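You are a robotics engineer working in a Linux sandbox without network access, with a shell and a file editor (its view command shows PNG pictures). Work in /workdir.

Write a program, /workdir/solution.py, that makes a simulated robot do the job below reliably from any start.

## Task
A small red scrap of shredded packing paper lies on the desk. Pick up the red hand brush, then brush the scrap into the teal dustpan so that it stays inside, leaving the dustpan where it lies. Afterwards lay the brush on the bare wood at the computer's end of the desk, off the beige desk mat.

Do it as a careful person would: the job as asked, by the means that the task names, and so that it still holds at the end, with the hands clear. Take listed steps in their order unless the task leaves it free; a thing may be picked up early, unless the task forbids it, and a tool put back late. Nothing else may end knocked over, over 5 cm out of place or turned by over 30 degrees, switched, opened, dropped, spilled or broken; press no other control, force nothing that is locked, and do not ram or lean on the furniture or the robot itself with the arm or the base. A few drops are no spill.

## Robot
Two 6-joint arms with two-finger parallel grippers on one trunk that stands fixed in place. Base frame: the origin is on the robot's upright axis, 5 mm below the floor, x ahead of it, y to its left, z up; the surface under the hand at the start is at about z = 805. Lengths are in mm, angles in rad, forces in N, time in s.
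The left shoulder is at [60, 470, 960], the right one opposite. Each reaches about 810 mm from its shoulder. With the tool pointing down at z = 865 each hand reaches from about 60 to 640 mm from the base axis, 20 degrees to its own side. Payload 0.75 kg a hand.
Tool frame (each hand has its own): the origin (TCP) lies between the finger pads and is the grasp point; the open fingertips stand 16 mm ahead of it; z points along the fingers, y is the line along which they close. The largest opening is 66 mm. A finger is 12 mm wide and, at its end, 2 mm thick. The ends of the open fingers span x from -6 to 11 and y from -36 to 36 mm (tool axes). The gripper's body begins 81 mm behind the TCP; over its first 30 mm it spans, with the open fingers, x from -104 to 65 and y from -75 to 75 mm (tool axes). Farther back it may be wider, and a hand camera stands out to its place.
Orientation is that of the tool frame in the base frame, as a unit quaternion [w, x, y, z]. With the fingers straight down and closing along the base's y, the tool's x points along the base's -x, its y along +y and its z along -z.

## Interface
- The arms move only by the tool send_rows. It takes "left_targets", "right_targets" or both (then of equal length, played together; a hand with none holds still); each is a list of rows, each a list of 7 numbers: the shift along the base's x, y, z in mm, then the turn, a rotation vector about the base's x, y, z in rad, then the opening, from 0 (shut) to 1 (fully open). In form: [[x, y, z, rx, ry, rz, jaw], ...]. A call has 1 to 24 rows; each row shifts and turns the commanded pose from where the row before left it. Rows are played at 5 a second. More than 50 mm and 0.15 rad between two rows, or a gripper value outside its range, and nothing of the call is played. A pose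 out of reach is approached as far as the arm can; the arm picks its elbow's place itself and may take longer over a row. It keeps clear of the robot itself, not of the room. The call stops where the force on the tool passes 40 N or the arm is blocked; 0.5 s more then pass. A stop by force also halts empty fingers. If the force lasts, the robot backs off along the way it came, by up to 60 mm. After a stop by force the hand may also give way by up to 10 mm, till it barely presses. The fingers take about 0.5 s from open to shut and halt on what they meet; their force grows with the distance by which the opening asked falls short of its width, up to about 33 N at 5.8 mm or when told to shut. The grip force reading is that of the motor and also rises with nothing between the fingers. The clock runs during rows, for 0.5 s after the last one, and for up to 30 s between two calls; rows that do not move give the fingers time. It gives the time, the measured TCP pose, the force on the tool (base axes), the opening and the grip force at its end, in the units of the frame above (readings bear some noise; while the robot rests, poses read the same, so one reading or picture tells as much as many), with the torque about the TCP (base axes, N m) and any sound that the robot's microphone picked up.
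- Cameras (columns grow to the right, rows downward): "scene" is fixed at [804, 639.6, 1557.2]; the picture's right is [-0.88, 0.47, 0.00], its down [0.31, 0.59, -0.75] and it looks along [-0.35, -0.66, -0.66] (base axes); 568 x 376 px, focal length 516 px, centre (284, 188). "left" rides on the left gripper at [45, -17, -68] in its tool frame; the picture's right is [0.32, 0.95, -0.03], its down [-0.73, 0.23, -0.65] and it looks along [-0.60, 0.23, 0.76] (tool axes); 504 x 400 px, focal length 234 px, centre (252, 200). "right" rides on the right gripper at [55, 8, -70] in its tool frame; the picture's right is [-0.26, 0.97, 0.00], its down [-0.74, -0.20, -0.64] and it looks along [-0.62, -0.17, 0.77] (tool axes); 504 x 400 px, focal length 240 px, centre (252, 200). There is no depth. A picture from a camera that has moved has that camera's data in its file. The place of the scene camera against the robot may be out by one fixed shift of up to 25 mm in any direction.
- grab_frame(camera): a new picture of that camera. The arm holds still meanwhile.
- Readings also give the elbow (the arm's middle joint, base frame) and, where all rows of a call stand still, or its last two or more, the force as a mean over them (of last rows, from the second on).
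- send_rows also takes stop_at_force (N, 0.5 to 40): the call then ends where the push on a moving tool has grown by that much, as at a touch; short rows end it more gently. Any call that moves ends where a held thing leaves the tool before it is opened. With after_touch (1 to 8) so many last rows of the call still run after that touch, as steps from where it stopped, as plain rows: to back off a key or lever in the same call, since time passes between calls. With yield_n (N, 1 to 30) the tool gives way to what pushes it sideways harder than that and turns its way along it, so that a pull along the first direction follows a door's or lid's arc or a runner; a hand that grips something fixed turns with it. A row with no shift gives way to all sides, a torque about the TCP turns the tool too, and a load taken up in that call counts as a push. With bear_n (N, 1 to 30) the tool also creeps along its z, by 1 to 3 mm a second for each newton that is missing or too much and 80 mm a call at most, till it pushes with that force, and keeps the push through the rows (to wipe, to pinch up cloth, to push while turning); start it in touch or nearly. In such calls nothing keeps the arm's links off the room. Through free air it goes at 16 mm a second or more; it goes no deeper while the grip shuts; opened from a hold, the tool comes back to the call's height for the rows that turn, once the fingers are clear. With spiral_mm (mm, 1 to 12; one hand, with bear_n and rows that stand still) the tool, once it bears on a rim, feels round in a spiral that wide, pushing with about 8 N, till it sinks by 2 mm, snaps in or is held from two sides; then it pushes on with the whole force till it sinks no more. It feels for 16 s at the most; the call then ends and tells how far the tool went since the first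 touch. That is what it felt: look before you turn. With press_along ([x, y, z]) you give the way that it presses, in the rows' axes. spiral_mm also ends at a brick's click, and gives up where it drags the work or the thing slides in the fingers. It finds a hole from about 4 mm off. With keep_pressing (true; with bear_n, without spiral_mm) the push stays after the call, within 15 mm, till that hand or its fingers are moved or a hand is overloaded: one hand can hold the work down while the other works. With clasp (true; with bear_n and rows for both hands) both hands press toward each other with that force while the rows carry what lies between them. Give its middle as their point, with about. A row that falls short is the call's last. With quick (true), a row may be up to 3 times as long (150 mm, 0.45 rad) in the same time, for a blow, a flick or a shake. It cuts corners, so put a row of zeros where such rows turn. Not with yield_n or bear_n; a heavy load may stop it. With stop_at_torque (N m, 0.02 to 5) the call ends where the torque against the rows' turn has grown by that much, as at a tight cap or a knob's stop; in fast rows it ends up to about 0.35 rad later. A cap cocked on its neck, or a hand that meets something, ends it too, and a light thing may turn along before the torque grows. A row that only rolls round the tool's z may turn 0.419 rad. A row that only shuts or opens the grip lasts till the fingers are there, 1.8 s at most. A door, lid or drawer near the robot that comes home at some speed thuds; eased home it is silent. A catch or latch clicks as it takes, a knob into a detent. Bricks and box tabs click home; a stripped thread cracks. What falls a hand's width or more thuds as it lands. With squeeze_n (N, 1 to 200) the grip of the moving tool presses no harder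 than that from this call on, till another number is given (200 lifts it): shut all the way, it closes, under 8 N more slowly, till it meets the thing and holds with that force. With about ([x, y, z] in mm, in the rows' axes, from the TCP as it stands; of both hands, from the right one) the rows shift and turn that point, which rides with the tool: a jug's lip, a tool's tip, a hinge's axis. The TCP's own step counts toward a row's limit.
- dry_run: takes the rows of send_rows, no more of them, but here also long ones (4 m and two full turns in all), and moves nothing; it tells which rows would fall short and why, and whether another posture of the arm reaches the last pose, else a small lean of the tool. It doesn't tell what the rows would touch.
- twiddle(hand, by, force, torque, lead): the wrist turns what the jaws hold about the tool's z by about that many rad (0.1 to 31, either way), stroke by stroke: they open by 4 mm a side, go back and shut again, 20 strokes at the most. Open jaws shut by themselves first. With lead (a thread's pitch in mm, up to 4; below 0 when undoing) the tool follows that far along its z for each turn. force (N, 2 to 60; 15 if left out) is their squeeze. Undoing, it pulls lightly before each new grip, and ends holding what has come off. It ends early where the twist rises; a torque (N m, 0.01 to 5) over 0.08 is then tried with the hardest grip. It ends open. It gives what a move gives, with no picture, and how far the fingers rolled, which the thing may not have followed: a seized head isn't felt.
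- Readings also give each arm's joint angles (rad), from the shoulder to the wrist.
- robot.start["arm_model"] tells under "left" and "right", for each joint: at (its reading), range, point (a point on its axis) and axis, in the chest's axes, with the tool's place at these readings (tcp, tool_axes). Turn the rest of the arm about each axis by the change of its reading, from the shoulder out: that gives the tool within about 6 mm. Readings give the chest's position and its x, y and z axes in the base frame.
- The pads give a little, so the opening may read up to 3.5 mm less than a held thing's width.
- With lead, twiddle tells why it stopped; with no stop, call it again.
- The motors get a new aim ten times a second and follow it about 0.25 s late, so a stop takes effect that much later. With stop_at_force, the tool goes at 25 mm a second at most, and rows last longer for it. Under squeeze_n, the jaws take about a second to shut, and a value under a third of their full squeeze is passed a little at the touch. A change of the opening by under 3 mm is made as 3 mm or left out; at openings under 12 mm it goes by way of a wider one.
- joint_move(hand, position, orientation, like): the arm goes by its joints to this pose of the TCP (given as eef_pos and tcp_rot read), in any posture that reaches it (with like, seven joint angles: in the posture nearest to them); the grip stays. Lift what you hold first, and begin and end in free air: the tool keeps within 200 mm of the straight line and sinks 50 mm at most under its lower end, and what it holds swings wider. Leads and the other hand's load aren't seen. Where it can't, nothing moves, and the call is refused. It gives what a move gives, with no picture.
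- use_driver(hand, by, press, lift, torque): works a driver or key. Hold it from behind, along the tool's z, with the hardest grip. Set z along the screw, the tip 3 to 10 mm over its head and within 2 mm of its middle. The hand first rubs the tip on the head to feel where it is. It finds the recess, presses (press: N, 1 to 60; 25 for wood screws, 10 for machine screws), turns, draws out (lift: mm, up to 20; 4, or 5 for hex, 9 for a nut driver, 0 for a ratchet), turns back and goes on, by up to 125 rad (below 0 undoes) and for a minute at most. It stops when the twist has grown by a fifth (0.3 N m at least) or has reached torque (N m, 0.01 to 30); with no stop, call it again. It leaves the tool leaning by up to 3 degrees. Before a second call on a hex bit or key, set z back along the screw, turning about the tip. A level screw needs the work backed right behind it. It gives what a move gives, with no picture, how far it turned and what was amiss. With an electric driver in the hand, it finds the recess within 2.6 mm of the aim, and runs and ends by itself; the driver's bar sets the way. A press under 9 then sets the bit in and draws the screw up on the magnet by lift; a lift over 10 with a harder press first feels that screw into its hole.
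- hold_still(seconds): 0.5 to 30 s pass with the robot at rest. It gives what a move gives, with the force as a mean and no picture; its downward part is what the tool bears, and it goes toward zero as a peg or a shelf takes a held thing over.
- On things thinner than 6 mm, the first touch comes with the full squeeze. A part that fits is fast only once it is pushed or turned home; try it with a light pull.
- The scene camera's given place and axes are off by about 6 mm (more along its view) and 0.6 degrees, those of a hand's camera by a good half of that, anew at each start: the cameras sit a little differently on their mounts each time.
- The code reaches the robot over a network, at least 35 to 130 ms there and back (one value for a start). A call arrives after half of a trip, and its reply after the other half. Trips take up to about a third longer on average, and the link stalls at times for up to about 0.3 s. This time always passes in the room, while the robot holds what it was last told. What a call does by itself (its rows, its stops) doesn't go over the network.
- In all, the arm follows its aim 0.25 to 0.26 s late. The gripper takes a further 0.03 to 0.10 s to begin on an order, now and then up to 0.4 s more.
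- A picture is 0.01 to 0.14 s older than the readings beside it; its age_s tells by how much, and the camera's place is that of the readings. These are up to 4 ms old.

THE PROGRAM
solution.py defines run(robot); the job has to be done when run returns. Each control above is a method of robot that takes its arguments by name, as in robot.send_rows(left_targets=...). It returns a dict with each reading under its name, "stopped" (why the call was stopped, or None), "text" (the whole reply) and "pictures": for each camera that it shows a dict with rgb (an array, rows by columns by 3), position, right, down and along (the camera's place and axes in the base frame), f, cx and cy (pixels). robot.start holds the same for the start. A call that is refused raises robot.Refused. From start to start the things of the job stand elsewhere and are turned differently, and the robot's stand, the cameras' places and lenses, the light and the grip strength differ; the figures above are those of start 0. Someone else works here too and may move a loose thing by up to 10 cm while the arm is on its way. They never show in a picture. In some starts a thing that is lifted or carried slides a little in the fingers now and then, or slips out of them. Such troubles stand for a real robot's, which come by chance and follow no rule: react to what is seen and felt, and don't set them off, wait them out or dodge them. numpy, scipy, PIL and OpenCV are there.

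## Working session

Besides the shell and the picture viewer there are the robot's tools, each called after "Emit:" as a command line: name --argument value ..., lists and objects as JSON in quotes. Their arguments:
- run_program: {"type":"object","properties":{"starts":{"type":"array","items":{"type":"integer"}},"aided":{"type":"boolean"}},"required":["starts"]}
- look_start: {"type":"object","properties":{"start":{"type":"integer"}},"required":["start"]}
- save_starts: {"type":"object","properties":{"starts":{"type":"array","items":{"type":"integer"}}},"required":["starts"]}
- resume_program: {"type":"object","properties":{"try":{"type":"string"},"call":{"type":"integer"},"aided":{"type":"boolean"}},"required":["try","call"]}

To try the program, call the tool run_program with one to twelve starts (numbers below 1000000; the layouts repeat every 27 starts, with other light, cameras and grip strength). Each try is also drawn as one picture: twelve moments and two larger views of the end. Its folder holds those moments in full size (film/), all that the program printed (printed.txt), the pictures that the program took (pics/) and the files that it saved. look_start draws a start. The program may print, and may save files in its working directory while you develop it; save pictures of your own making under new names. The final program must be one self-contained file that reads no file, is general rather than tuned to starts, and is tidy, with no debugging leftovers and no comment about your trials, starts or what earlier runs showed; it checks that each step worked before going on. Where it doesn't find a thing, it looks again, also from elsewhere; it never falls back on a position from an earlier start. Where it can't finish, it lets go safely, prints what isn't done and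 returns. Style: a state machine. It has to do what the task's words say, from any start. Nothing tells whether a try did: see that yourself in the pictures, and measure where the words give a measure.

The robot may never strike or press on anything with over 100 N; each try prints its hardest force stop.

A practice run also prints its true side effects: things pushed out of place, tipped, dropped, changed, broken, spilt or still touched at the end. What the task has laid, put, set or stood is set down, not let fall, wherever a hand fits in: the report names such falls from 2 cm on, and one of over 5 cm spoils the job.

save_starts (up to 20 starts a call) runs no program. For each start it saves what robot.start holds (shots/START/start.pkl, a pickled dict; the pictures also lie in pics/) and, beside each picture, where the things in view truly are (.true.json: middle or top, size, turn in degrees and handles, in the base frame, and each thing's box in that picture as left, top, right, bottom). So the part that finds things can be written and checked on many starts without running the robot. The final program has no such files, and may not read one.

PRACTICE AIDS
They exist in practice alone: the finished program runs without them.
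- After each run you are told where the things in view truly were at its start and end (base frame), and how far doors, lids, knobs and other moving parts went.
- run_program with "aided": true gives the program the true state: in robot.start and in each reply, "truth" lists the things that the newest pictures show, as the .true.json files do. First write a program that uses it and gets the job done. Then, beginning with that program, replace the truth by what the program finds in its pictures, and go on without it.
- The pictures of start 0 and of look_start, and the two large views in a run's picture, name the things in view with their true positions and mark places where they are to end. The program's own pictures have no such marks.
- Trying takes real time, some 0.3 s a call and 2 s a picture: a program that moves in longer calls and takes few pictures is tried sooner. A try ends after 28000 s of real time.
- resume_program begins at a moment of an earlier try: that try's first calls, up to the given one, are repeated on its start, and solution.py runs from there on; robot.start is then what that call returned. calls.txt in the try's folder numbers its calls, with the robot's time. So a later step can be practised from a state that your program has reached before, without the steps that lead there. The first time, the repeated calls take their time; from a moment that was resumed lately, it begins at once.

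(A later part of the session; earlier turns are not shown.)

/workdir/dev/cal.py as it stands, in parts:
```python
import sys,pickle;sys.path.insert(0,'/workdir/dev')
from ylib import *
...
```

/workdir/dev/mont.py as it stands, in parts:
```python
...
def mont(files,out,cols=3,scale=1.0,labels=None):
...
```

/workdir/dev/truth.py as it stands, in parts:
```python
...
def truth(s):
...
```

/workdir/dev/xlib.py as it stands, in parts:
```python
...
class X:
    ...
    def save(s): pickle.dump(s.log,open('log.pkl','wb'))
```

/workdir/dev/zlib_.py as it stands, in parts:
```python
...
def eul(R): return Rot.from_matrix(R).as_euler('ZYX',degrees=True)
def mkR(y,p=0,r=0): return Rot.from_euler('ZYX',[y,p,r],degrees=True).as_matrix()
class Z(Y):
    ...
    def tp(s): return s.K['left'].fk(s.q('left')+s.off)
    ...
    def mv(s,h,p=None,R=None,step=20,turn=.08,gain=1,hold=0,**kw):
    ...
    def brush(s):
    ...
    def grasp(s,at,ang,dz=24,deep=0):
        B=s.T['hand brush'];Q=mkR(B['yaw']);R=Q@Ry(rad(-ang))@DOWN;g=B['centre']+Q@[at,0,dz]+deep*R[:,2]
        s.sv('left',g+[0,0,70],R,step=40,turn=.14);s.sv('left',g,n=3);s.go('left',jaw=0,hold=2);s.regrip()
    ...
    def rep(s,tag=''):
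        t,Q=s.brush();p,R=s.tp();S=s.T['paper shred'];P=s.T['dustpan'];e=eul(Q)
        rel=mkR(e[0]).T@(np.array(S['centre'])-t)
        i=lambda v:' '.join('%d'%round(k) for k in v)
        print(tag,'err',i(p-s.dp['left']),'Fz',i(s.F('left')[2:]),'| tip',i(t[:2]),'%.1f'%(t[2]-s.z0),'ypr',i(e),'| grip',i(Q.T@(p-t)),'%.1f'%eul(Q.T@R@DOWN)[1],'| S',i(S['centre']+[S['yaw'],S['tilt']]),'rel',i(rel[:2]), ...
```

```bash
cd /workdir
cat >> dev/zlib_.py <<'E'
    def tipgo(s,p,yaw,pitch,roll=0,tilt=25,step=10,z=0,**kw):
        "hinge mode: place the hand so that the tip lies at p"
        t,Q=s.brush();a,R=s.tp()
        if not hasattr(s,'g'): s.g=Q.T@(a-t)
        s.G=None
        s.mv('left',np.array([*p,s.z0+z])+mkR(yaw,0,roll)@Ry(rad(pitch))@s.g,mkR(yaw,0,roll)@Ry(rad(-tilt))@DOWN,step=step,**kw)
        s.b['left']-=.3*s.qe
        s.at=(np.array(p,float),yaw,pitch)
    def around(s,p,yaw,r=55):
        S=s.S();c=s.brush()[0][:2]-S;e=np.array(p)-S
        y0=eul(s.brush()[1])[0]
        a0=np.arctan2(c[1],c[0]);da=(np.arctan2(e[1],e[0])-a0+np.pi)%(2*np.pi)-np.pi
        n=int(max(abs(da)/.9,abs(yaw-y0)/20))+1
        for k in range(n+1):
            a=a0+da*k/n;s.tipgo(S+r*np.array([np.cos(a),np.sin(a)]),y0+(yaw-y0)*k/n,18,step=25)
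    def rel(s):
        t,Q=s.brush();S=s.T['paper shred'];e=eul(Q)
        r=mkR(e[0]).T@(np.array(S['centre'])-t)
        return '(%d %d a%d t%d h%.0f)'%(round(r[0]),round(r[1]),(S['yaw']-e[0]+90)%180-90,S['tilt'],t[2]-s.z0)
    def push(s,yaw,phi,pitch,dist,con,roll=0,step=8,n=4,back=28):
        d=mkR(yaw+phi)[:2,0];S=s.S();p=S-mkR(yaw)[:2,:2]@con
        s.around(p-back*d,yaw);s.tipgo(p-back*d,yaw,pitch,roll);out=[s.rel(),'p%.1f'%eul(s.brush()[1])[1]]
        for k in range(1,n+1):
            s.tipgo(p+d*dist*k/n,yaw,pitch,roll,step=step);out.append(s.rel())
        s.tipgo(p+d*(dist-30),yaw,pitch,roll)
        m=mkR(yaw+phi)[:2,:2].T@(s.S()-S);P=s.T['dustpan']
        print('phi',phi,'pitch',pitch,'moved',m.round(),'of',dist,*out,'S',s.T['paper shred']['centre'],'P',P['centre'][:2],P['yaw'])
E
cat > solution.py <<'E'
import sys;sys.path.insert(0,'/workdir/dev')
from zlib_ import *
def run(robot):
    x=Z(robot,16);h='left'
    x.mv('right',[280,-260,1050],mkR(50,10)@DOWN,step=40,turn=.14);x.pic('right')
    x.grasp(-115,30);x.rep()
    x.push(-80,0,5,100,[10,0])
    x.push(-80,180,10,100,[-25,0])
    x.push(-90,90,2,120,[-20,20])
    x.push(-90,-90,4,120,[-15,-20])
    x.push(-80,0,15,100,[10,0])
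    x.push(-90,150,20,100,[-15,0])
    x.push(-60,60,10,100,[-5,20])
    x.push(-60,-120,20,120,[-12,0])
    x.push(-90,90,10,100,[-8,20])
    x.push(-90,-90,20,100,[-5,-20])
    x.push(-60,25,5,80,[10,0])
    x.save()
E
```

```text
(no output)
```

Emit:
run_program --starts '[16]' --aided true

```text
start 16: the program ran to its end; ended at 178 s after 119 calls; force stops 0; side effects: hand brush on the floor; hand brush was dropped, not set down; hand brush was let fall 73 cm into its place; picture: runs/014_start16/film.png
truly, at the start (base frame, mm): hand brush middle [416.0, 133.0, 847.0], turned -93.0 degrees; paper shred middle [329.0, 21.0, 807.0], turned 57.0 degrees; dustpan top [541.0, -218.0, 811.0], turned 0.0 degrees; standing desk right end top [493.0, -132.0, 806.0], turned -93.0 degrees; mouse middle [573.0, 246.0, 829.0], turned -105.0 degrees; dustpan middle [503.0, -218.0, 837.0], turned 0.0 degrees; computer glass door middle [469.0, -520.0, 931.0], turned to 0.0 degrees (shut 0.0, open 100.0); desk keyboard menu key middle [571.0, 417.0, 835.0], slid to -0.0 (shut 0.0, open 4.0); desk keyboard function key middle [572.0, 441.0, 835.0], slid to -0.0 (shut 0.0, open 4.0)
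truly, at the end (base frame, mm): hand brush middle [17.0, 261.0, 54.0], turned 10.0 degrees; dustpan top [541.0, -218.0, 811.0], turned 0.0 degrees; standing desk right end top [493.0, -132.0, 806.0], turned -93.0 degrees; desk standing height button middle [220.0, -250.0, 743.0], slid to -0.0 (shut 0.0, open 2.0); desk sitting height button middle [221.0, -221.0, 743.0], slid to -0.0 (shut 0.0, open 2.0); desk down button middle [222.0, -192.0, 743.0], slid to -0.0 (shut 0.0, open 2.0); desk up button middle [224.0, -163.0, 743.0], slid to -0.0 (shut 0.0, open 2.0); computer glass door middle [469.0, -520.0, 931.0], turned to 0.0 degrees (shut 0.0, open 100.0); dustpan middle [503.0, -218.0, 838.0], turned 0.0 degrees; wrist rest middle [471.0, 525.0, 818.0], turned -91.0 degrees; mouse middle [573.0, 246.0, 829.0], turned -105.0 degrees; desk keyboard menu key middle [571.0, 417.0, 836.0], slid to -0.0 (shut 0.0, open 4.0); desk keyboard function key middle [572.0, 441.0, 836.0], slid to -0.0 (shut 0.0, open 4.0)
truly, parts that move: computer glass door turns from 0 (shut) to 100 (open) degrees: 0 at the start, 0 to 0 on the way, 0 at the end; desk keyboard menu key slides from 0 (shut) to 4 (open) mm: -0 at the start, -0 to -0 on the way, -0 at the end; desk keyboard function key slides from 0 (shut) to 4 (open) mm: -0 at the start, -0 to -0 on the way, -0 at the end; desk standing height button slides from 0 (shut) to 2 (open) mm: -0 at the start, -0 to -0 on the way, -0 at the end; desk sitting height button slides from 0 (shut) to 2 (open) mm: -0 at the start, -0 to -0 on the way, -0 at the end; desk down button slides from 0 (shut) to 2 (open) mm: -0 at the start, -0 to -0 on the way, -0 at the end; desk up button slides from 0 (shut) to 2 (open) mm: -0 at the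 start, -0 to -0 on the way, -0 at the end; desk keyboard slash key slides from 0 (shut) to 4 (open) mm: -0 at the start, -0 to -0 on the way, -0 at the end
 err 0 0 0 Fz 3 | tip 409 -4 2.1 ypr -93 0 0 | grip -252 1 63 -29.9 | S 329 21 807 57 0 rel -21 -81 | P 503 -218 0
phi 0 pitch 5 moved [50. 14.] of 100 (41 6 a-42 t0 h-0) p5.1 (1 9 a-55 t0 h-1) (-1 13 a-53 t0 h-1) (-13 20 a-34 t0 h-1) (-39 19 a-35 t0 h-0) S [352.0, -26.0, 807.0] P [503.0, -218.0] 0.0
phi 180 pitch 10 moved [104.  -1.] of 100 (-52 3 a-34 t0 h-4) p11.0 (-29 5 a-34 t1 h-0) (-28 6 a-34 t1 h-0) (-26 6 a-34 t1 h-0) (-27 5 a-34 t1 h-0) S [335.0, 77.0, 808.0] P [503.0, -218.0] 0.0
phi 90 pitch 2 moved [99. -1.] of 120 (-19 54 a-24 t0 h-0) p1.5 (-20 13 a-23 t1 h1) (-20 11 a-10 t0 h2) (-21 10 a-3 t0 h2) (-21 0 a0 t0 h3) S [434.0, 76.0, 808.0] P [503.0, -218.0] 0.0
phi -90 pitch 4 moved [114.  -1.] of 120 (-19 -44 a1 t0 h1) p3.9 (-14 -3 a-1 t1 h1) (-14 -11 a-10 t1 h1) (-15 -11 a-10 t1 h1) (-14 -11 a-9 t0 h1) S [320.0, 77.0, 808.0] P [503.0, -218.0] 0.0
phi 0 pitch 15 moved [99. -3.] of 100 (38 7 a-18 t0 h-2) p15.0 (11 4 a0 t0 h-1) (11 -1 a15 t0 h-0) (9 0 a34 t0 h-1) (7 2 a55 t0 h0) S [334.0, -21.0, 808.0] P [503.0, -218.0] 0.0
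phi 150 pitch 20 moved [96. -0.] of 100 (-41 20 a65 t0 h-1) p19.7 (-14 6 a66 t0 h-1) (-14 4 a65 t0 h-1) (-14 3 a66 t0 h-1) (-13 3 a66 t0 h-1) S [382.0, 62.0, 808.0] P [503.0, -218.0] 0.0
phi 60 pitch 10 moved [0. 0.] of 100 (8 56 a37 t0 h-0) p10.1 (-14 9 a37 t0 h-3) (-27 -14 a36 t0 h-4) (-39 -36 a37 t0 h-4) (-51 -58 a37 t0 h-4) S [382.0, 62.0, 808.0] P [503.0, -218.0] 0.0
phi -120 pitch 20 moved [132.  -2.] of 120 (-26 -23 a35 t0 h-1) p20.0 (-19 -11 a35 t0 h-1) (-19 -8 a34 t0 h-0) (-20 -7 a33 t0 h-0) (-19 -11 a31 t0 h-1) S [250.0, 64.0, 808.0] P [503.0, -218.0] 0.0
STOP stopped in row 1 (left hand): the held thing left the tool; the commanded pose is now the measured one
phi 90 pitch 10 moved [0. 0.] of 100 (209 66 a65 t0 h-160) p74.0 (187 99 a85 t0 h-162) (99 177 a-65 t0 h-157) (-5 206 a-44 t0 h-142) (10 -243 a-51 t0 h-801) S [250.0, 64.0, 808.0] P [503.0, -218.0] 0.0
phi -90 pitch 20 moved [0. 0.] of 100 (11 -242 a-50 t0 h-801) p6.1 (11 -242 a-50 t0 h-801) (11 -242 a-50 t0 h-801) (11 -242 a-50 t0 h-801) (11 -242 a-50 t0 h-801) S [250.0, 64.0, 808.0] P [503.0, -218.0] 0.0
phi 25 pitch 5 moved [0. 0.] of 80 (12 -242 a-50 t0 h-801) p5.8 (12 -242 a-50 t0 h-801) (12 -242 a-50 t0 h-801) (12 -242 a-50 t0 h-801) (12 -242 a-50 t0 h-801) S [250.0, 64.0, 808.0] P [503.0, -218.0] 0.0
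```

```bash
cd /workdir && ls && ls dev runs && wc -l dev/*.py solution.py
```

```text
dev
pics
runs
shots
solution.py
start0
dev:
__pycache__
cal.py
e1.py
e2.py
e3.py
kin.py
lag.py
m.png
m1.png
m2.png
mont.py
rect.py
truth.py
xlib.py
ylib.py
zlib_.py

runs:
003_start1
004_start0
005_start0
005_start1
006_start0
007_start0
008_start0
009_start0
010_start0
011_start0
011_start16
011_start25
011_start3
012_start16
013_start16
014_start16
   34 dev/cal.py
   18 dev/e1.py
   14 dev/e2.py
   21 dev/e3.py
   32 dev/kin.py
   16 dev/lag.py
   15 dev/mont.py
   30 dev/rect.py
   20 dev/truth.py
   49 dev/xlib.py
   46 dev/ylib.py
   91 dev/zlib_.py
   18 solution.py
  404 total
```

```bash
cd /workdir && cat dev/kin.py dev/xlib.py dev/ylib.py dev/zlib_.py dev/truth.py dev/rect.py; cat solution.py
```

```text
import numpy as np
from scipy.spatial.transform import Rotation as Rot
def rv2R(w):
    t=np.linalg.norm(w)
    if t<1e-12: return np.eye(3)
    k=np.asarray(w)/t;K=np.array([[0,-k[2],k[1]],[k[2],0,-k[0]],[-k[1],k[0],0]])
    return np.eye(3)+np.sin(t)*K+(1-np.cos(t))*K@K
def R2rv(R): return Rot.from_matrix(R).as_rotvec()
class Kin:
    J=[0,1,3,4,5,6]
    def __init__(s,start,h):
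        m=start['arm_model'][h];c=np.array(start['chest position'])
        s.q0=np.array(m['at'])[s.J];s.pt=np.array(m['point'])[s.J]+c;s.ax=np.array(m['axis'])[s.J];s.ax/=np.linalg.norm(s.ax,axis=1)[:,None]
        s.rng=np.array(m['range'])[s.J];s.tcp=np.array(m['tcp'])+c
        U,_,V=np.linalg.svd(np.array(m['tool_axes']).T);s.R0=U@V
    def fk(s,q,jac=False):
        R=np.eye(3);t=np.zeros(3);A=[];P=[]
        for i in range(6):
            A.append(R@s.ax[i]);P.append(R@s.pt[i]+t)
            Q=rv2R(s.ax[i]*(q[i]-s.q0[i]));t=t+R@(s.pt[i]-Q@s.pt[i]);R=R@Q
        p=R@s.tcp+t;R=R@s.R0
        if not jac: return p,R
        A=np.array(A);P=np.array(P)
        return p,R,np.vstack([np.cross(A,p-P).T,A.T])
    def ik(s,p,R,q):
        q=np.array(q,float)
        for i in range(60):
            a,B,J=s.fk(q,True);e=np.r_[p-a,200*R2rv(R@B.T)];J[3:]*=200
            if np.linalg.norm(e)<.01: break
            d=np.linalg.solve(J.T@J+4*np.eye(6),J.T@e);d*=min(1,.3/np.abs(d).max())
            q=np.clip(q+d,s.rng[:,0],s.rng[:,1])
        return q,np.linalg.norm(e)
import numpy as np, pickle, time, os
from scipy.spatial.transform import Rotation as Rot
np.set_printoptions(precision=1,suppress=True,linewidth=200)
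def q2R(q): return Rot.from_quat([q[1],q[2],q[3],q[0]]).as_matrix()
def Rz(a): return Rot.from_rotvec([0,0,a]).as_matrix()
def Ry(a): return Rot.from_rotvec([0,a,0]).as_matrix()
def Rx(a): return Rot.from_rotvec([a,0,0]).as_matrix()
DOWN=np.diag([-1.,1,-1])
rad=np.radians
class X:
    def __init__(s,robot):
        s.r=robot;s.last=robot.start;s.log=[];s.T={}
        s.cp={h:np.array(s.last[h+'_eef_pos']) for h in('left','right')}
        s.cR={h:q2R(s.last[h+'_tcp_rot']) for h in('left','right')}
        s.jaw={h:1.0 if s.last[h+'_grip_width']>55 else 0.0 for h in('left','right')}
        s.note(s.last,'start')
    def note(s,o,tag):
        if 'left_eef_pos' in o: s.last=o
        tr=o.get('truth') or []
        if isinstance(tr,dict): tr=tr['things']
        for t in tr: s.T[t['name']+('_top' if 'top' in t else '')]=t
        d={k:v for k,v in o.items() if k!='pictures'}
        d['tag']=tag;d['cp']=dict(s.cp);d['cR']=dict(s.cR)
        s.log.append(d);return d
    def pos(s,h): return np.array(s.last[h+'_eef_pos'])
    def R(s,h): return q2R(s.last[h+'_tcp_rot'])
    def F(s,h): return np.array(s.last[h+'_contact_force'])
    def go(s,h,p=None,R=None,jaw=None,step=30,turn=.12,hold=0,tag='',**kw):
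        p=s.cp[h] if p is None else np.array(p,float);R=s.cR[h] if R is None else R
        if jaw is not None: s.jaw[h]=jaw
        d=p-s.cp[h];w=Rot.from_matrix(R@s.cR[h].T).as_rotvec()
        n=int(max(1,np.ceil(np.linalg.norm(d)/step),np.ceil(np.linalg.norm(w)/turn)))
        rows=[[*map(float,d/n),*map(float,w/n),s.jaw[h]]]*n+[[0,0,0,0,0,0,s.jaw[h]]]*hold
        s.cp[h]=p;s.cR[h]=R
        for i in range(0,len(rows),24):
            o=s.r.send_rows(**{h+'_targets':rows[i:i+24]},**kw);s.note(o,tag)
            if o['stopped']:
                print('STOP',o['stopped']);break
        return o
    def show(s,h,tag=''):
        e=Rot.from_matrix(s.R(h)@s.cR[h].T).as_rotvec()
        print(tag,'t',s.last['t'],'pos',s.pos(h),'err',s.pos(h)-s.cp[h],'rot',np.degrees(e),'F',s.F(h),'M',s.last[h+'_wrist_torque'],'w',s.last[h+'_grip_width'],s.last[h+'_finger_force'])
    def th(s,*names):
        for n in names:
            t=s.T.get(n)
            if t: print('    ',n,t['centre'],'yaw',t['yaw'],'tilt',t['tilt'],t['foot_top_z'],t.get('handles',''),t['size'])
    def pic(s,c,tag=''):
        o=s.r.grab_frame(camera=c);d=s.note(o,tag);d['pic']=dict(o['pictures'][c]);d['cam']=c;return d['pic']
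    def save(s): pickle.dump(s.log,open('log.pkl','wb'))
import sys;sys.path.insert(0,'/workdir/dev')
from xlib import *
from kin import *
D=np.array([.003,.021,.009,.006,.007,.003])
class Y(X):
    def __init__(s,robot,st=0):
        super().__init__(robot)
        from truth import start
        m=robot.start if 'arm_model' in robot.start else start(st)
        s.K={h:Kin(m,h) for h in('left','right')};s.sg={h:np.zeros(6) for h in s.K};s.b={h:np.zeros(6) for h in s.K}
        s.dp=dict(s.cp);s.dR=dict(s.cR)
    def q(s,h): return s.K[h].ik(s.pos(h),s.R(h),np.array(s.last[h+'_joint angles'])[Kin.J])[0]
    def jm(s,h,p=None,R=None):
        p=s.pos(h) if p is None else np.array(p,float);R=s.R(h) if R is None else R
        q=Rot.from_matrix(R).as_quat()
        o=s.r.joint_move(hand=h,position=[*map(float,p)],orientation=[float(q[i]) for i in(3,0,1,2)],like=list(s.last[h+'_joint angles']))
        s.cp[h]=s.dp[h]=p;s.cR[h]=s.dR[h]=R;s.note(o,'jm')
    def mv(s,h,p=None,R=None,step=20,turn=.08,gain=1,hold=0,**kw):
        K=s.K[h];p0=s.dp[h];R0=s.dR[h];p=p0 if p is None else np.array(p,float);R=R0 if R is None else R
        w=R2rv(R@R0.T);n=int(max(1,np.ceil(np.linalg.norm(p-p0)/step),np.ceil(np.linalg.norm(w)/turn)))
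        q=s.q(h);rows=[]
        for k in range(1,n+1):
            qn,e=K.ik(p0+(p-p0)*k/n,rv2R(w*k/n)@R0,q)
            if e>1: print('IK short',e)
            s.sg[h]=np.clip(s.sg[h]+(qn-q)/.001,-1,1);q=qn
            a,B=K.fk(q+s.b[h]+gain*D*s.sg[h])
            d=a-s.cp[h];v=R2rv(B@s.cR[h].T);m=int(max(np.linalg.norm(d)/49,np.linalg.norm(v)/.149))+1
            rows+=[[*map(float,d/m),*map(float,v/m),s.jaw[h]]]*m;s.cp[h]=a;s.cR[h]=B
        rows+=[[0,0,0,0,0,0,s.jaw[h]]]*hold
        s.dp[h]=p;s.dR[h]=R
        for i in range(0,len(rows),24):
            o=s.r.send_rows(**{h+'_targets':rows[i:i+24]},**kw);d=s.note(o,'mv')
            if o['stopped']: print('STOP',o['stopped']);break
        d['qd']=q;d['sg']=s.sg[h].copy();d['hand']=h;d['b']=s.b[h].copy()
        s.qe=s.q(h)-q
    def rep(s,h='left',tag=''):
        B=s.T['hand brush'];S=s.T['paper shred'];P=s.T['dustpan'];a=rad(B['yaw'])
        rel=Rz(a).T@(np.array(S['centre'])-B['centre'])
        i=lambda v:' '.join('%d'%round(k) for k in v)
        print(tag,'err',i(s.pos(h)-s.dp[h]),'qe',i(s.qe*1000),'F',i(s.F(h)),'| B',i(B['centre']+[B['yaw'],B['tilt'],B['foot_top_z'][0]]),'| S',i(S['centre']+[S['yaw'],S['tilt']]),'rel',i(rel[:2]),'| P',i(P['centre']+[P['yaw']]))
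    def sv(s,h,p=None,R=None,n=2,**kw):
        s.mv(h,p,R,**kw)
        for i in range(n):
            s.b[h]-=.8*s.qe
            if np.linalg.norm(s.pos(h)-s.dp[h])<2.5: break
            if i<n-1: s.mv(h)
from ylib import *
from scipy.optimize import least_squares
OFF={16:[12,7,-8,-48,13,0],0:[12,7,-8,-48,12,0],25:[-25,11,-26,25,66,0],3:[-15,5,-12,18,35,0]}
TIP=np.array([138,0,-39.])
def eul(R): return Rot.from_matrix(R).as_euler('ZYX',degrees=True)
def mkR(y,p=0,r=0): return Rot.from_euler('ZYX',[y,p,r],degrees=True).as_matrix()
class Z(Y):
    "left poses are true poses"
    def __init__(s,robot,st):
        super().__init__(robot,st);s.off=np.array(OFF[st])/1000
        from truth import truth
        s.z0=truth(st)['standing desk right end_top']['top'][2]
        s.dp['left'],s.dR['left']=s.tp();s.G=None;s.qe=np.zeros(6)
    def tp(s): return s.K['left'].fk(s.q('left')+s.off)
    def q(s,h): return Y.q(s,h)
    def mv(s,h,p=None,R=None,step=20,turn=.08,gain=1,hold=0,**kw):
        if h=='right': return Y.mv(s,h,p,R,step,turn,gain,hold,**kw)
        K=s.K[h];p0=s.dp[h];R0=s.dR[h];p=p0 if p is None else np.array(p,float);R=R0 if R is None else R
        w=R2rv(R@R0.T);n=int(max(1,np.ceil(np.linalg.norm(p-p0)/step),np.ceil(np.linalg.norm(w)/turn)))
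        q=s.q(h);rows=[];t=np.zeros(3) if s.G is None else s.G[0]
        for k in range(1,n+1):
            Rk=rv2R(w*k/n)@R0
            qn,e=K.ik(p0+R0@t+(p+R@t-p0-R0@t)*k/n-Rk@t,Rk,q+s.off);qn=qn-s.off
            if e>1 and k==n: print('IK short',e)
            s.sg[h]=np.clip(s.sg[h]+(qn-q)/.001,-1,1);q=qn
            a,B=K.fk(q+s.b[h]+gain*D*s.sg[h])
            d=a-s.cp[h];v=R2rv(B@s.cR[h].T);m=int(max(np.linalg.norm(d)/49,np.linalg.norm(v)/.149))+1
            rows+=[[*map(float,d/m),*map(float,v/m),s.jaw[h]]]*m;s.cp[h]=a;s.cR[h]=B
        rows+=[[0,0,0,0,0,0,s.jaw[h]]]*hold
        s.dp[h]=p;s.dR[h]=R
        for i in range(0,len(rows),24):
            o=s.r.send_rows(**{h+'_targets':rows[i:i+24]},**kw);d=s.note(o,'mv')
            if o['stopped']: print('STOP',o['stopped']);break
        d['qd']=q;d['sg']=s.sg[h].copy();d['hand']=h;d['b']=s.b[h].copy()
        s.qe=s.q(h)-q
    def sv(s,h,p=None,R=None,n=2,**kw):
        s.mv(h,p,R,**kw)
        for i in range(n):
            s.b[h]-=.6*s.qe
            if np.abs(s.qe).max()<.008: break
            if i<n-1: s.mv(h)
    def brush(s):
        B=s.T['hand brush'];p,R=s.tp()
        r0=0 if s.G is None else eul(R@s.G[1])[2]
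        def res(x):
            R=mkR(*x[3:]);c=x[:3];ext=np.abs(R[2])@[284,36,78]/2
            return np.r_[c-B['centre'],c+R@[-84.3,0,24]-B['handles'][0],(x[3]-B['yaw']+180)%360-180,np.degrees(np.arccos(R[2,2]))-B['tilt'],c[2]-ext-B['foot_top_z'][0],c[2]+ext-B['foot_top_z'][1],(x[5]-r0)*1]
        pit=np.degrees((B['handles'][0][2]-B['centre'][2]-24)/84)+.01
        x=least_squares(res,[*B['centre'],B['yaw'],pit,r0]).x;R=mkR(*x[3:])
        return x[:3]+R@TIP,R
    def regrip(s):
        p,R=s.tp();t,Q=s.brush();s.G=(R.T@(t-p),R.T@Q)
    def pose(s,p,yaw,pitch=0,roll=0):
        R=mkR(yaw,pitch,roll)@s.G[1].T
        return np.array(p)+[0,0,s.z0]-R@s.G[0],R
    def grasp(s,at,ang,dz=24,deep=0):
        B=s.T['hand brush'];Q=mkR(B['yaw']);R=Q@Ry(rad(-ang))@DOWN;g=B['centre']+Q@[at,0,dz]+deep*R[:,2]
        s.sv('left',g+[0,0,70],R,step=40,turn=.14);s.sv('left',g,n=3);s.go('left',jaw=0,hold=2);s.regrip()
    def S(s): return np.array(s.T['paper shred']['centre'][:2])
    def rep(s,tag=''):
        t,Q=s.brush();p,R=s.tp();S=s.T['paper shred'];P=s.T['dustpan'];e=eul(Q)
        rel=mkR(e[0]).T@(np.array(S['centre'])-t)
        i=lambda v:' '.join('%d'%round(k) for k in v)
        print(tag,'err',i(p-s.dp['left']),'Fz',i(s.F('left')[2:]),'| tip',i(t[:2]),'%.1f'%(t[2]-s.z0),'ypr',i(e),'| grip',i(Q.T@(p-t)),'%.1f'%eul(Q.T@R@DOWN)[1],'| S',i(S['centre']+[S['yaw'],S['tilt']]),'rel',i(rel[:2]),'| P',i(P['centre'][:2]+[P['yaw']]))
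    def tipgo(s,p,yaw,pitch,roll=0,tilt=25,step=10,z=0,**kw):
        "hinge mode: place the hand so that the tip lies at p"
        t,Q=s.brush();a,R=s.tp()
        if not hasattr(s,'g'): s.g=Q.T@(a-t)
        s.G=None
        s.mv('left',np.array([*p,s.z0+z])+mkR(yaw,0,roll)@Ry(rad(pitch))@s.g,mkR(yaw,0,roll)@Ry(rad(-tilt))@DOWN,step=step,**kw)
        s.b['left']-=.3*s.qe
        s.at=(np.array(p,float),yaw,pitch)
    def around(s,p,yaw,r=55):
        S=s.S();c=s.brush()[0][:2]-S;e=np.array(p)-S
        y0=eul(s.brush()[1])[0]
        a0=np.arctan2(c[1],c[0]);da=(np.arctan2(e[1],e[0])-a0+np.pi)%(2*np.pi)-np.pi
        n=int(max(abs(da)/.9,abs(yaw-y0)/20))+1
        for k in range(n+1):
            a=a0+da*k/n;s.tipgo(S+r*np.array([np.cos(a),np.sin(a)]),y0+(yaw-y0)*k/n,18,step=25)
    def rel(s):
        t,Q=s.brush();S=s.T['paper shred'];e=eul(Q)
        r=mkR(e[0]).T@(np.array(S['centre'])-t)
        return '(%d %d a%d t%d h%.0f)'%(round(r[0]),round(r[1]),(S['yaw']-e[0]+90)%180-90,S['tilt'],t[2]-s.z0)
    def push(s,yaw,phi,pitch,dist,con,roll=0,step=8,n=4,back=28):
        d=mkR(yaw+phi)[:2,0];S=s.S();p=S-mkR(yaw)[:2,:2]@con
        s.around(p-back*d,yaw);s.tipgo(p-back*d,yaw,pitch,roll);out=[s.rel(),'p%.1f'%eul(s.brush()[1])[1]]
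        for k in range(1,n+1):
            s.tipgo(p+d*dist*k/n,yaw,pitch,roll,step=step);out.append(s.rel())
        s.tipgo(p+d*(dist-30),yaw,pitch,roll)
        m=mkR(yaw+phi)[:2,:2].T@(s.S()-S);P=s.T['dustpan']
        print('phi',phi,'pitch',pitch,'moved',m.round(),'of',dist,*out,'S',s.T['paper shred']['centre'],'P',P['centre'][:2],P['yaw'])
import json,pickle
import numpy as np
def truth(s):
    T={}
    for c in ['scene','left','right']:
        j=json.load(open(f'/workdir/shots/{s}/pics/000_{c}.true.json'))
        for t in j['things']:
            n=t['name']+('_top' if 'top' in t else '')
            T.setdefault(n,dict(t))
            if 'box' in t: T[n]['box_'+c]=t['box']
    return T
def start(s): return pickle.load(open(f'/workdir/shots/{s}/start.pkl','rb'))
if __name__=='__main__':
  names=set()
  import os
  for s in sorted(map(int,os.listdir('/workdir/shots'))):
    T=truth(s);d=start(s);names|=set(T)
    f=lambda t:(t.get('centre',t.get('top')),t['size'],t['yaw'])
    print(s,'B',*f(T['hand brush']),T['hand brush']['tilt'],'S',*f(T['paper shred']),'P',*f(T['dustpan_top']),'D',*f(T['standing desk right end_top']))
  print(names)
import sys;sys.path.insert(0,'/workdir/dev')
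from truth import *
from mont import mont
import cv2
def proj(p,P):
    d=np.asarray(P,float)-p['position']
    z=d@p['along']
    return np.stack([p['cx']+p['f']*(d@p['right'])/z,p['cy']+p['f']*(d@p['down'])/z],-1)
def top(s,cam='scene'):
    T=truth(s);d=start(s);p=d['pictures'][cam]
    D=T['standing desk right end_top'];a=np.radians(D['yaw']+90);o=np.array(D['top'])
    ex=np.array([np.cos(a),np.sin(a),0]);ey=np.array([-np.sin(a),np.cos(a),0])
    X,Y=np.meshgrid(np.arange(450,-350,-1.),np.arange(500,-300,-1.),indexing='ij')
    P=o+X[...,None]*ex+Y[...,None]*ey
    uv=proj(p,P).astype(np.float32)-.5
    im=cv2.remap(p['rgb'],uv[...,0],uv[...,1],cv2.INTER_CUBIC)
    for x in range(-300,451,100):
        for y in range(-300,501,100):
            cv2.circle(im,(500-y,450-x),2,(255,255,0) if (x,y)!=(0,0) else (255,0,0),-1)
    cv2.rectangle(im,(500-170,450-220),(500+170,450+220),(0,255,0),1)
    for n in ['dustpan','dustpan_top','paper shred','hand brush','mouse']:
        if n not in T: continue
        t=T[n];c=np.array(t.get('centre',t.get('top')))-o;b=np.radians(t['yaw'])
        u=np.array([np.cos(b),np.sin(b),0])*t['size'][0]/2;v=np.array([-np.sin(b),np.cos(b),0])*t['size'][1]/2
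        Q=np.array([c+u+v,c+u-v,c-u-v,c-u+v]);Q=np.stack([500-Q@ey,450-Q@ex],1)
        cv2.polylines(im,[Q.round().astype(np.int32)],True,(255,0,255),1)
    return im
if __name__=='__main__':
    ss=list(map(int,sys.argv[1:]))
    mont([top(s) for s in ss],'/workdir/dev/m.png',2,1,ss)
import sys;sys.path.insert(0,'/workdir/dev')
from zlib_ import *
def run(robot):
    x=Z(robot,16);h='left'
    x.mv('right',[280,-260,1050],mkR(50,10)@DOWN,step=40,turn=.14);x.pic('right')
    x.grasp(-115,30);x.rep()
    x.push(-80,0,5,100,[10,0])
    x.push(-80,180,10,100,[-25,0])
    x.push(-90,90,2,120,[-20,20])
    x.push(-90,-90,4,120,[-15,-20])
    x.push(-80,0,15,100,[10,0])
    x.push(-90,150,20,100,[-15,0])
    x.push(-60,60,10,100,[-5,20])
    x.push(-60,-120,20,120,[-12,0])
    x.push(-90,90,10,100,[-8,20])
    x.push(-90,-90,20,100,[-5,-20])
    x.push(-60,25,5,80,[10,0])
    x.save()
```

View /workdir/start0/pics/000_scene.png

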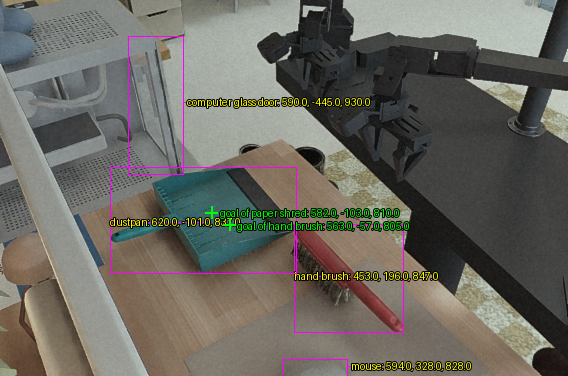

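```bash
cd /workdir && cat > dev/lay.py <<'E'
import sys;sys.path.insert(0,'/workdir/dev')
from truth import *
from mont import mont
import cv2
def draw(s):
    T=truth(s);im=np.full((700,1000,3),255,np.uint8)
    f=lambda p:(int(550-p[1]),int(880-p[0]))
    def box(c,sz,yaw,col):
        b=np.radians(yaw);u=np.array([np.cos(b),np.sin(b)])*sz[0]/2;v=np.array([-np.sin(b),np.cos(b)])*sz[1]/2;c=np.array(c[:2])
        cv2.polylines(im,[np.array([f(q) for q in(c+u+v,c+u-v,c-u-v,c-u+v)])],True,col,3)
    D=T['standing desk right end_top'];a=np.radians(D['yaw']+90);o=np.array(D['top'][:2]);R=np.array([[np.cos(a),-np.sin(a)],[np.sin(a),np.cos(a)]])
    cv2.polylines(im,[np.array([f(o+R@q) for q in([-262,700],[-262,-215],[500,-215])])],False,(0,0,0),3)
    cv2.polylines(im,[np.array([f(o+R@q) for q in([-194,700],[-194,220],[206,220],[206,700])])],False,(150,150,0),3)
    box(o+R@[337,12],[170,200],D['yaw']+90,(0,0,255))
    P=T['dustpan'];Q=T['dustpan_top'];box(P['centre'],P['size'],P['yaw'],(150,220,220));box(Q['top'],Q['size'],Q['yaw'],(0,150,150))
    d=np.array(Q['top'][:2])-P['centre'][:2];d/=np.linalg.norm(d)
    cv2.arrowedLine(im,f(Q['top']),f(Q['top'][:2]+d*133),(0,150,150),3)
    B=T['hand brush'];box(B['centre'],B['size'],B['yaw'],(255,0,0))
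    cv2.circle(im,f(T['paper shred']['centre']),10,(255,0,0),-1)
    for y in(470,-470):
        for r in(590,800,950): cv2.circle(im,f([60,y]),r,(200,200,200),1)
    return im
if __name__=='__main__':
    ss=list(map(int,sys.argv[1:])) or list(range(27))
    mont([draw(s) for s in ss],'/workdir/dev/m.png',6,.3,ss)
E
python dev/lay.py; cat dev/mont.py
```

```text
import sys
from PIL import Image, ImageDraw
def mont(files,out,cols=3,scale=1.0,labels=None):
    ims=[Image.open(f).convert('RGB') if isinstance(f,str) else Image.fromarray(f) for f in files]
    w=int(max(i.width for i in ims)*scale);h=int(max(i.height for i in ims)*scale)
    rows=(len(ims)+cols-1)//cols
    M=Image.new('RGB',(w*cols,h*rows))
    for k,i in enumerate(ims):
        i=i.resize((int(i.width*scale),int(i.height*scale)),Image.LANCZOS)
        l=labels[k] if labels else (files[k][-40:] if isinstance(files[k],str) else str(k))
        d=ImageDraw.Draw(i);d.rectangle([0,0,6*len(str(l))+4,12],fill='black');d.text((2,0),str(l),fill='yellow')
        M.paste(i,((k%cols)*w,(k//cols)*h))
    M.save(out)
if __name__=='__main__':
    mont(sys.argv[4:],sys.argv[1],int(sys.argv[2]),float(sys.argv[3]))
```

View /workdir/dev/m.png

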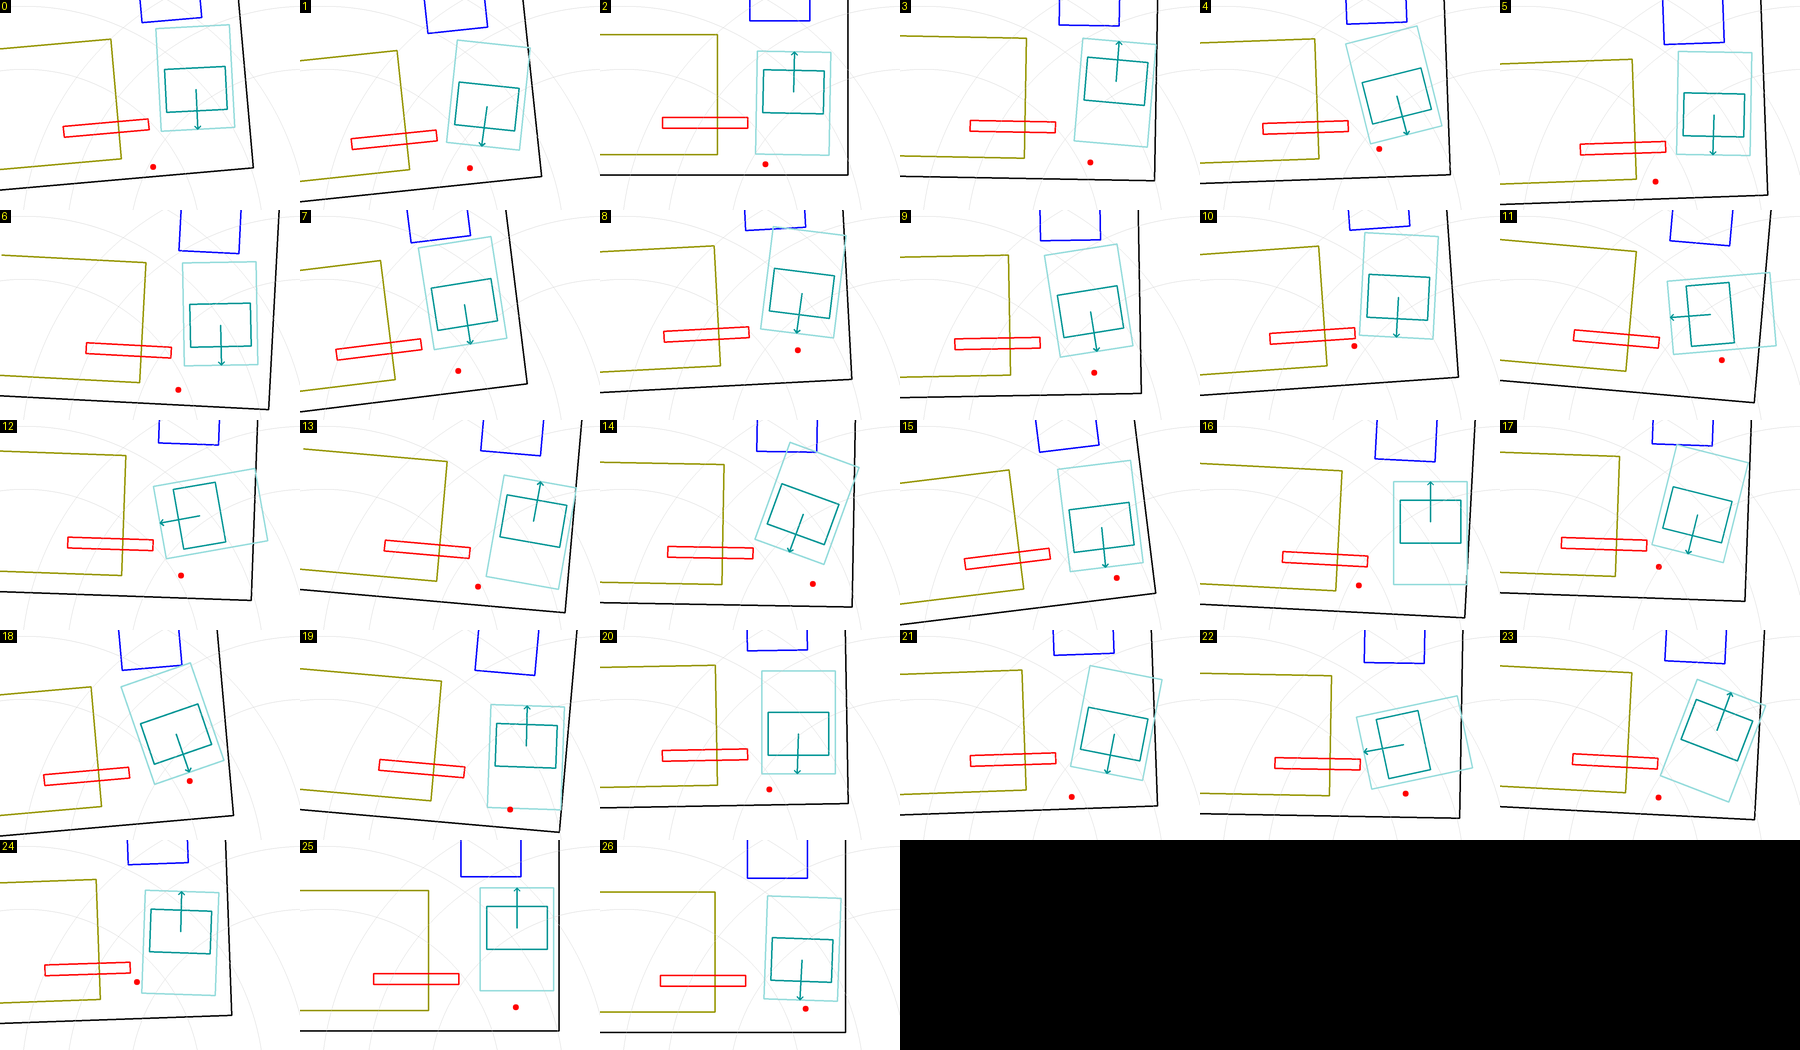

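```bash
cd /workdir && cat > solution.py <<'E'
import sys;sys.path.insert(0,'/workdir/dev')
from zlib_ import *
def run(robot):
    x=Z(robot,16);h='left'
    x.mv('right',[280,-200,1000],mkR(60,25)@DOWN,step=40,turn=.14);x.pic('right')
    for at,ang,deep in[(-100,50,0),(-100,62,0),(-85,70,0),(-70,55,0),(-60,45,0),(-90,55,12),(-115,65,0)]:
        x.G=None
        x.grasp(at,ang,deep=deep);x.rep('grip %d %d %d'%(at,ang,deep))
        p=x.dp[h].copy()
        x.mv(h,p+[0,0,35],step=10,hold=5);x.rep(' up');x.pic('right');x.pic('left')
        x.mv(h,p+[0,0,36],step=10,hold=20);x.rep(' up2')
        x.mv(h,p-[0,0,1],step=8);x.go(h,jaw=1,hold=2);x.G=None;x.mv(h,p+[0,0,70])
    x.save()
E
```

```text
(no output)
```

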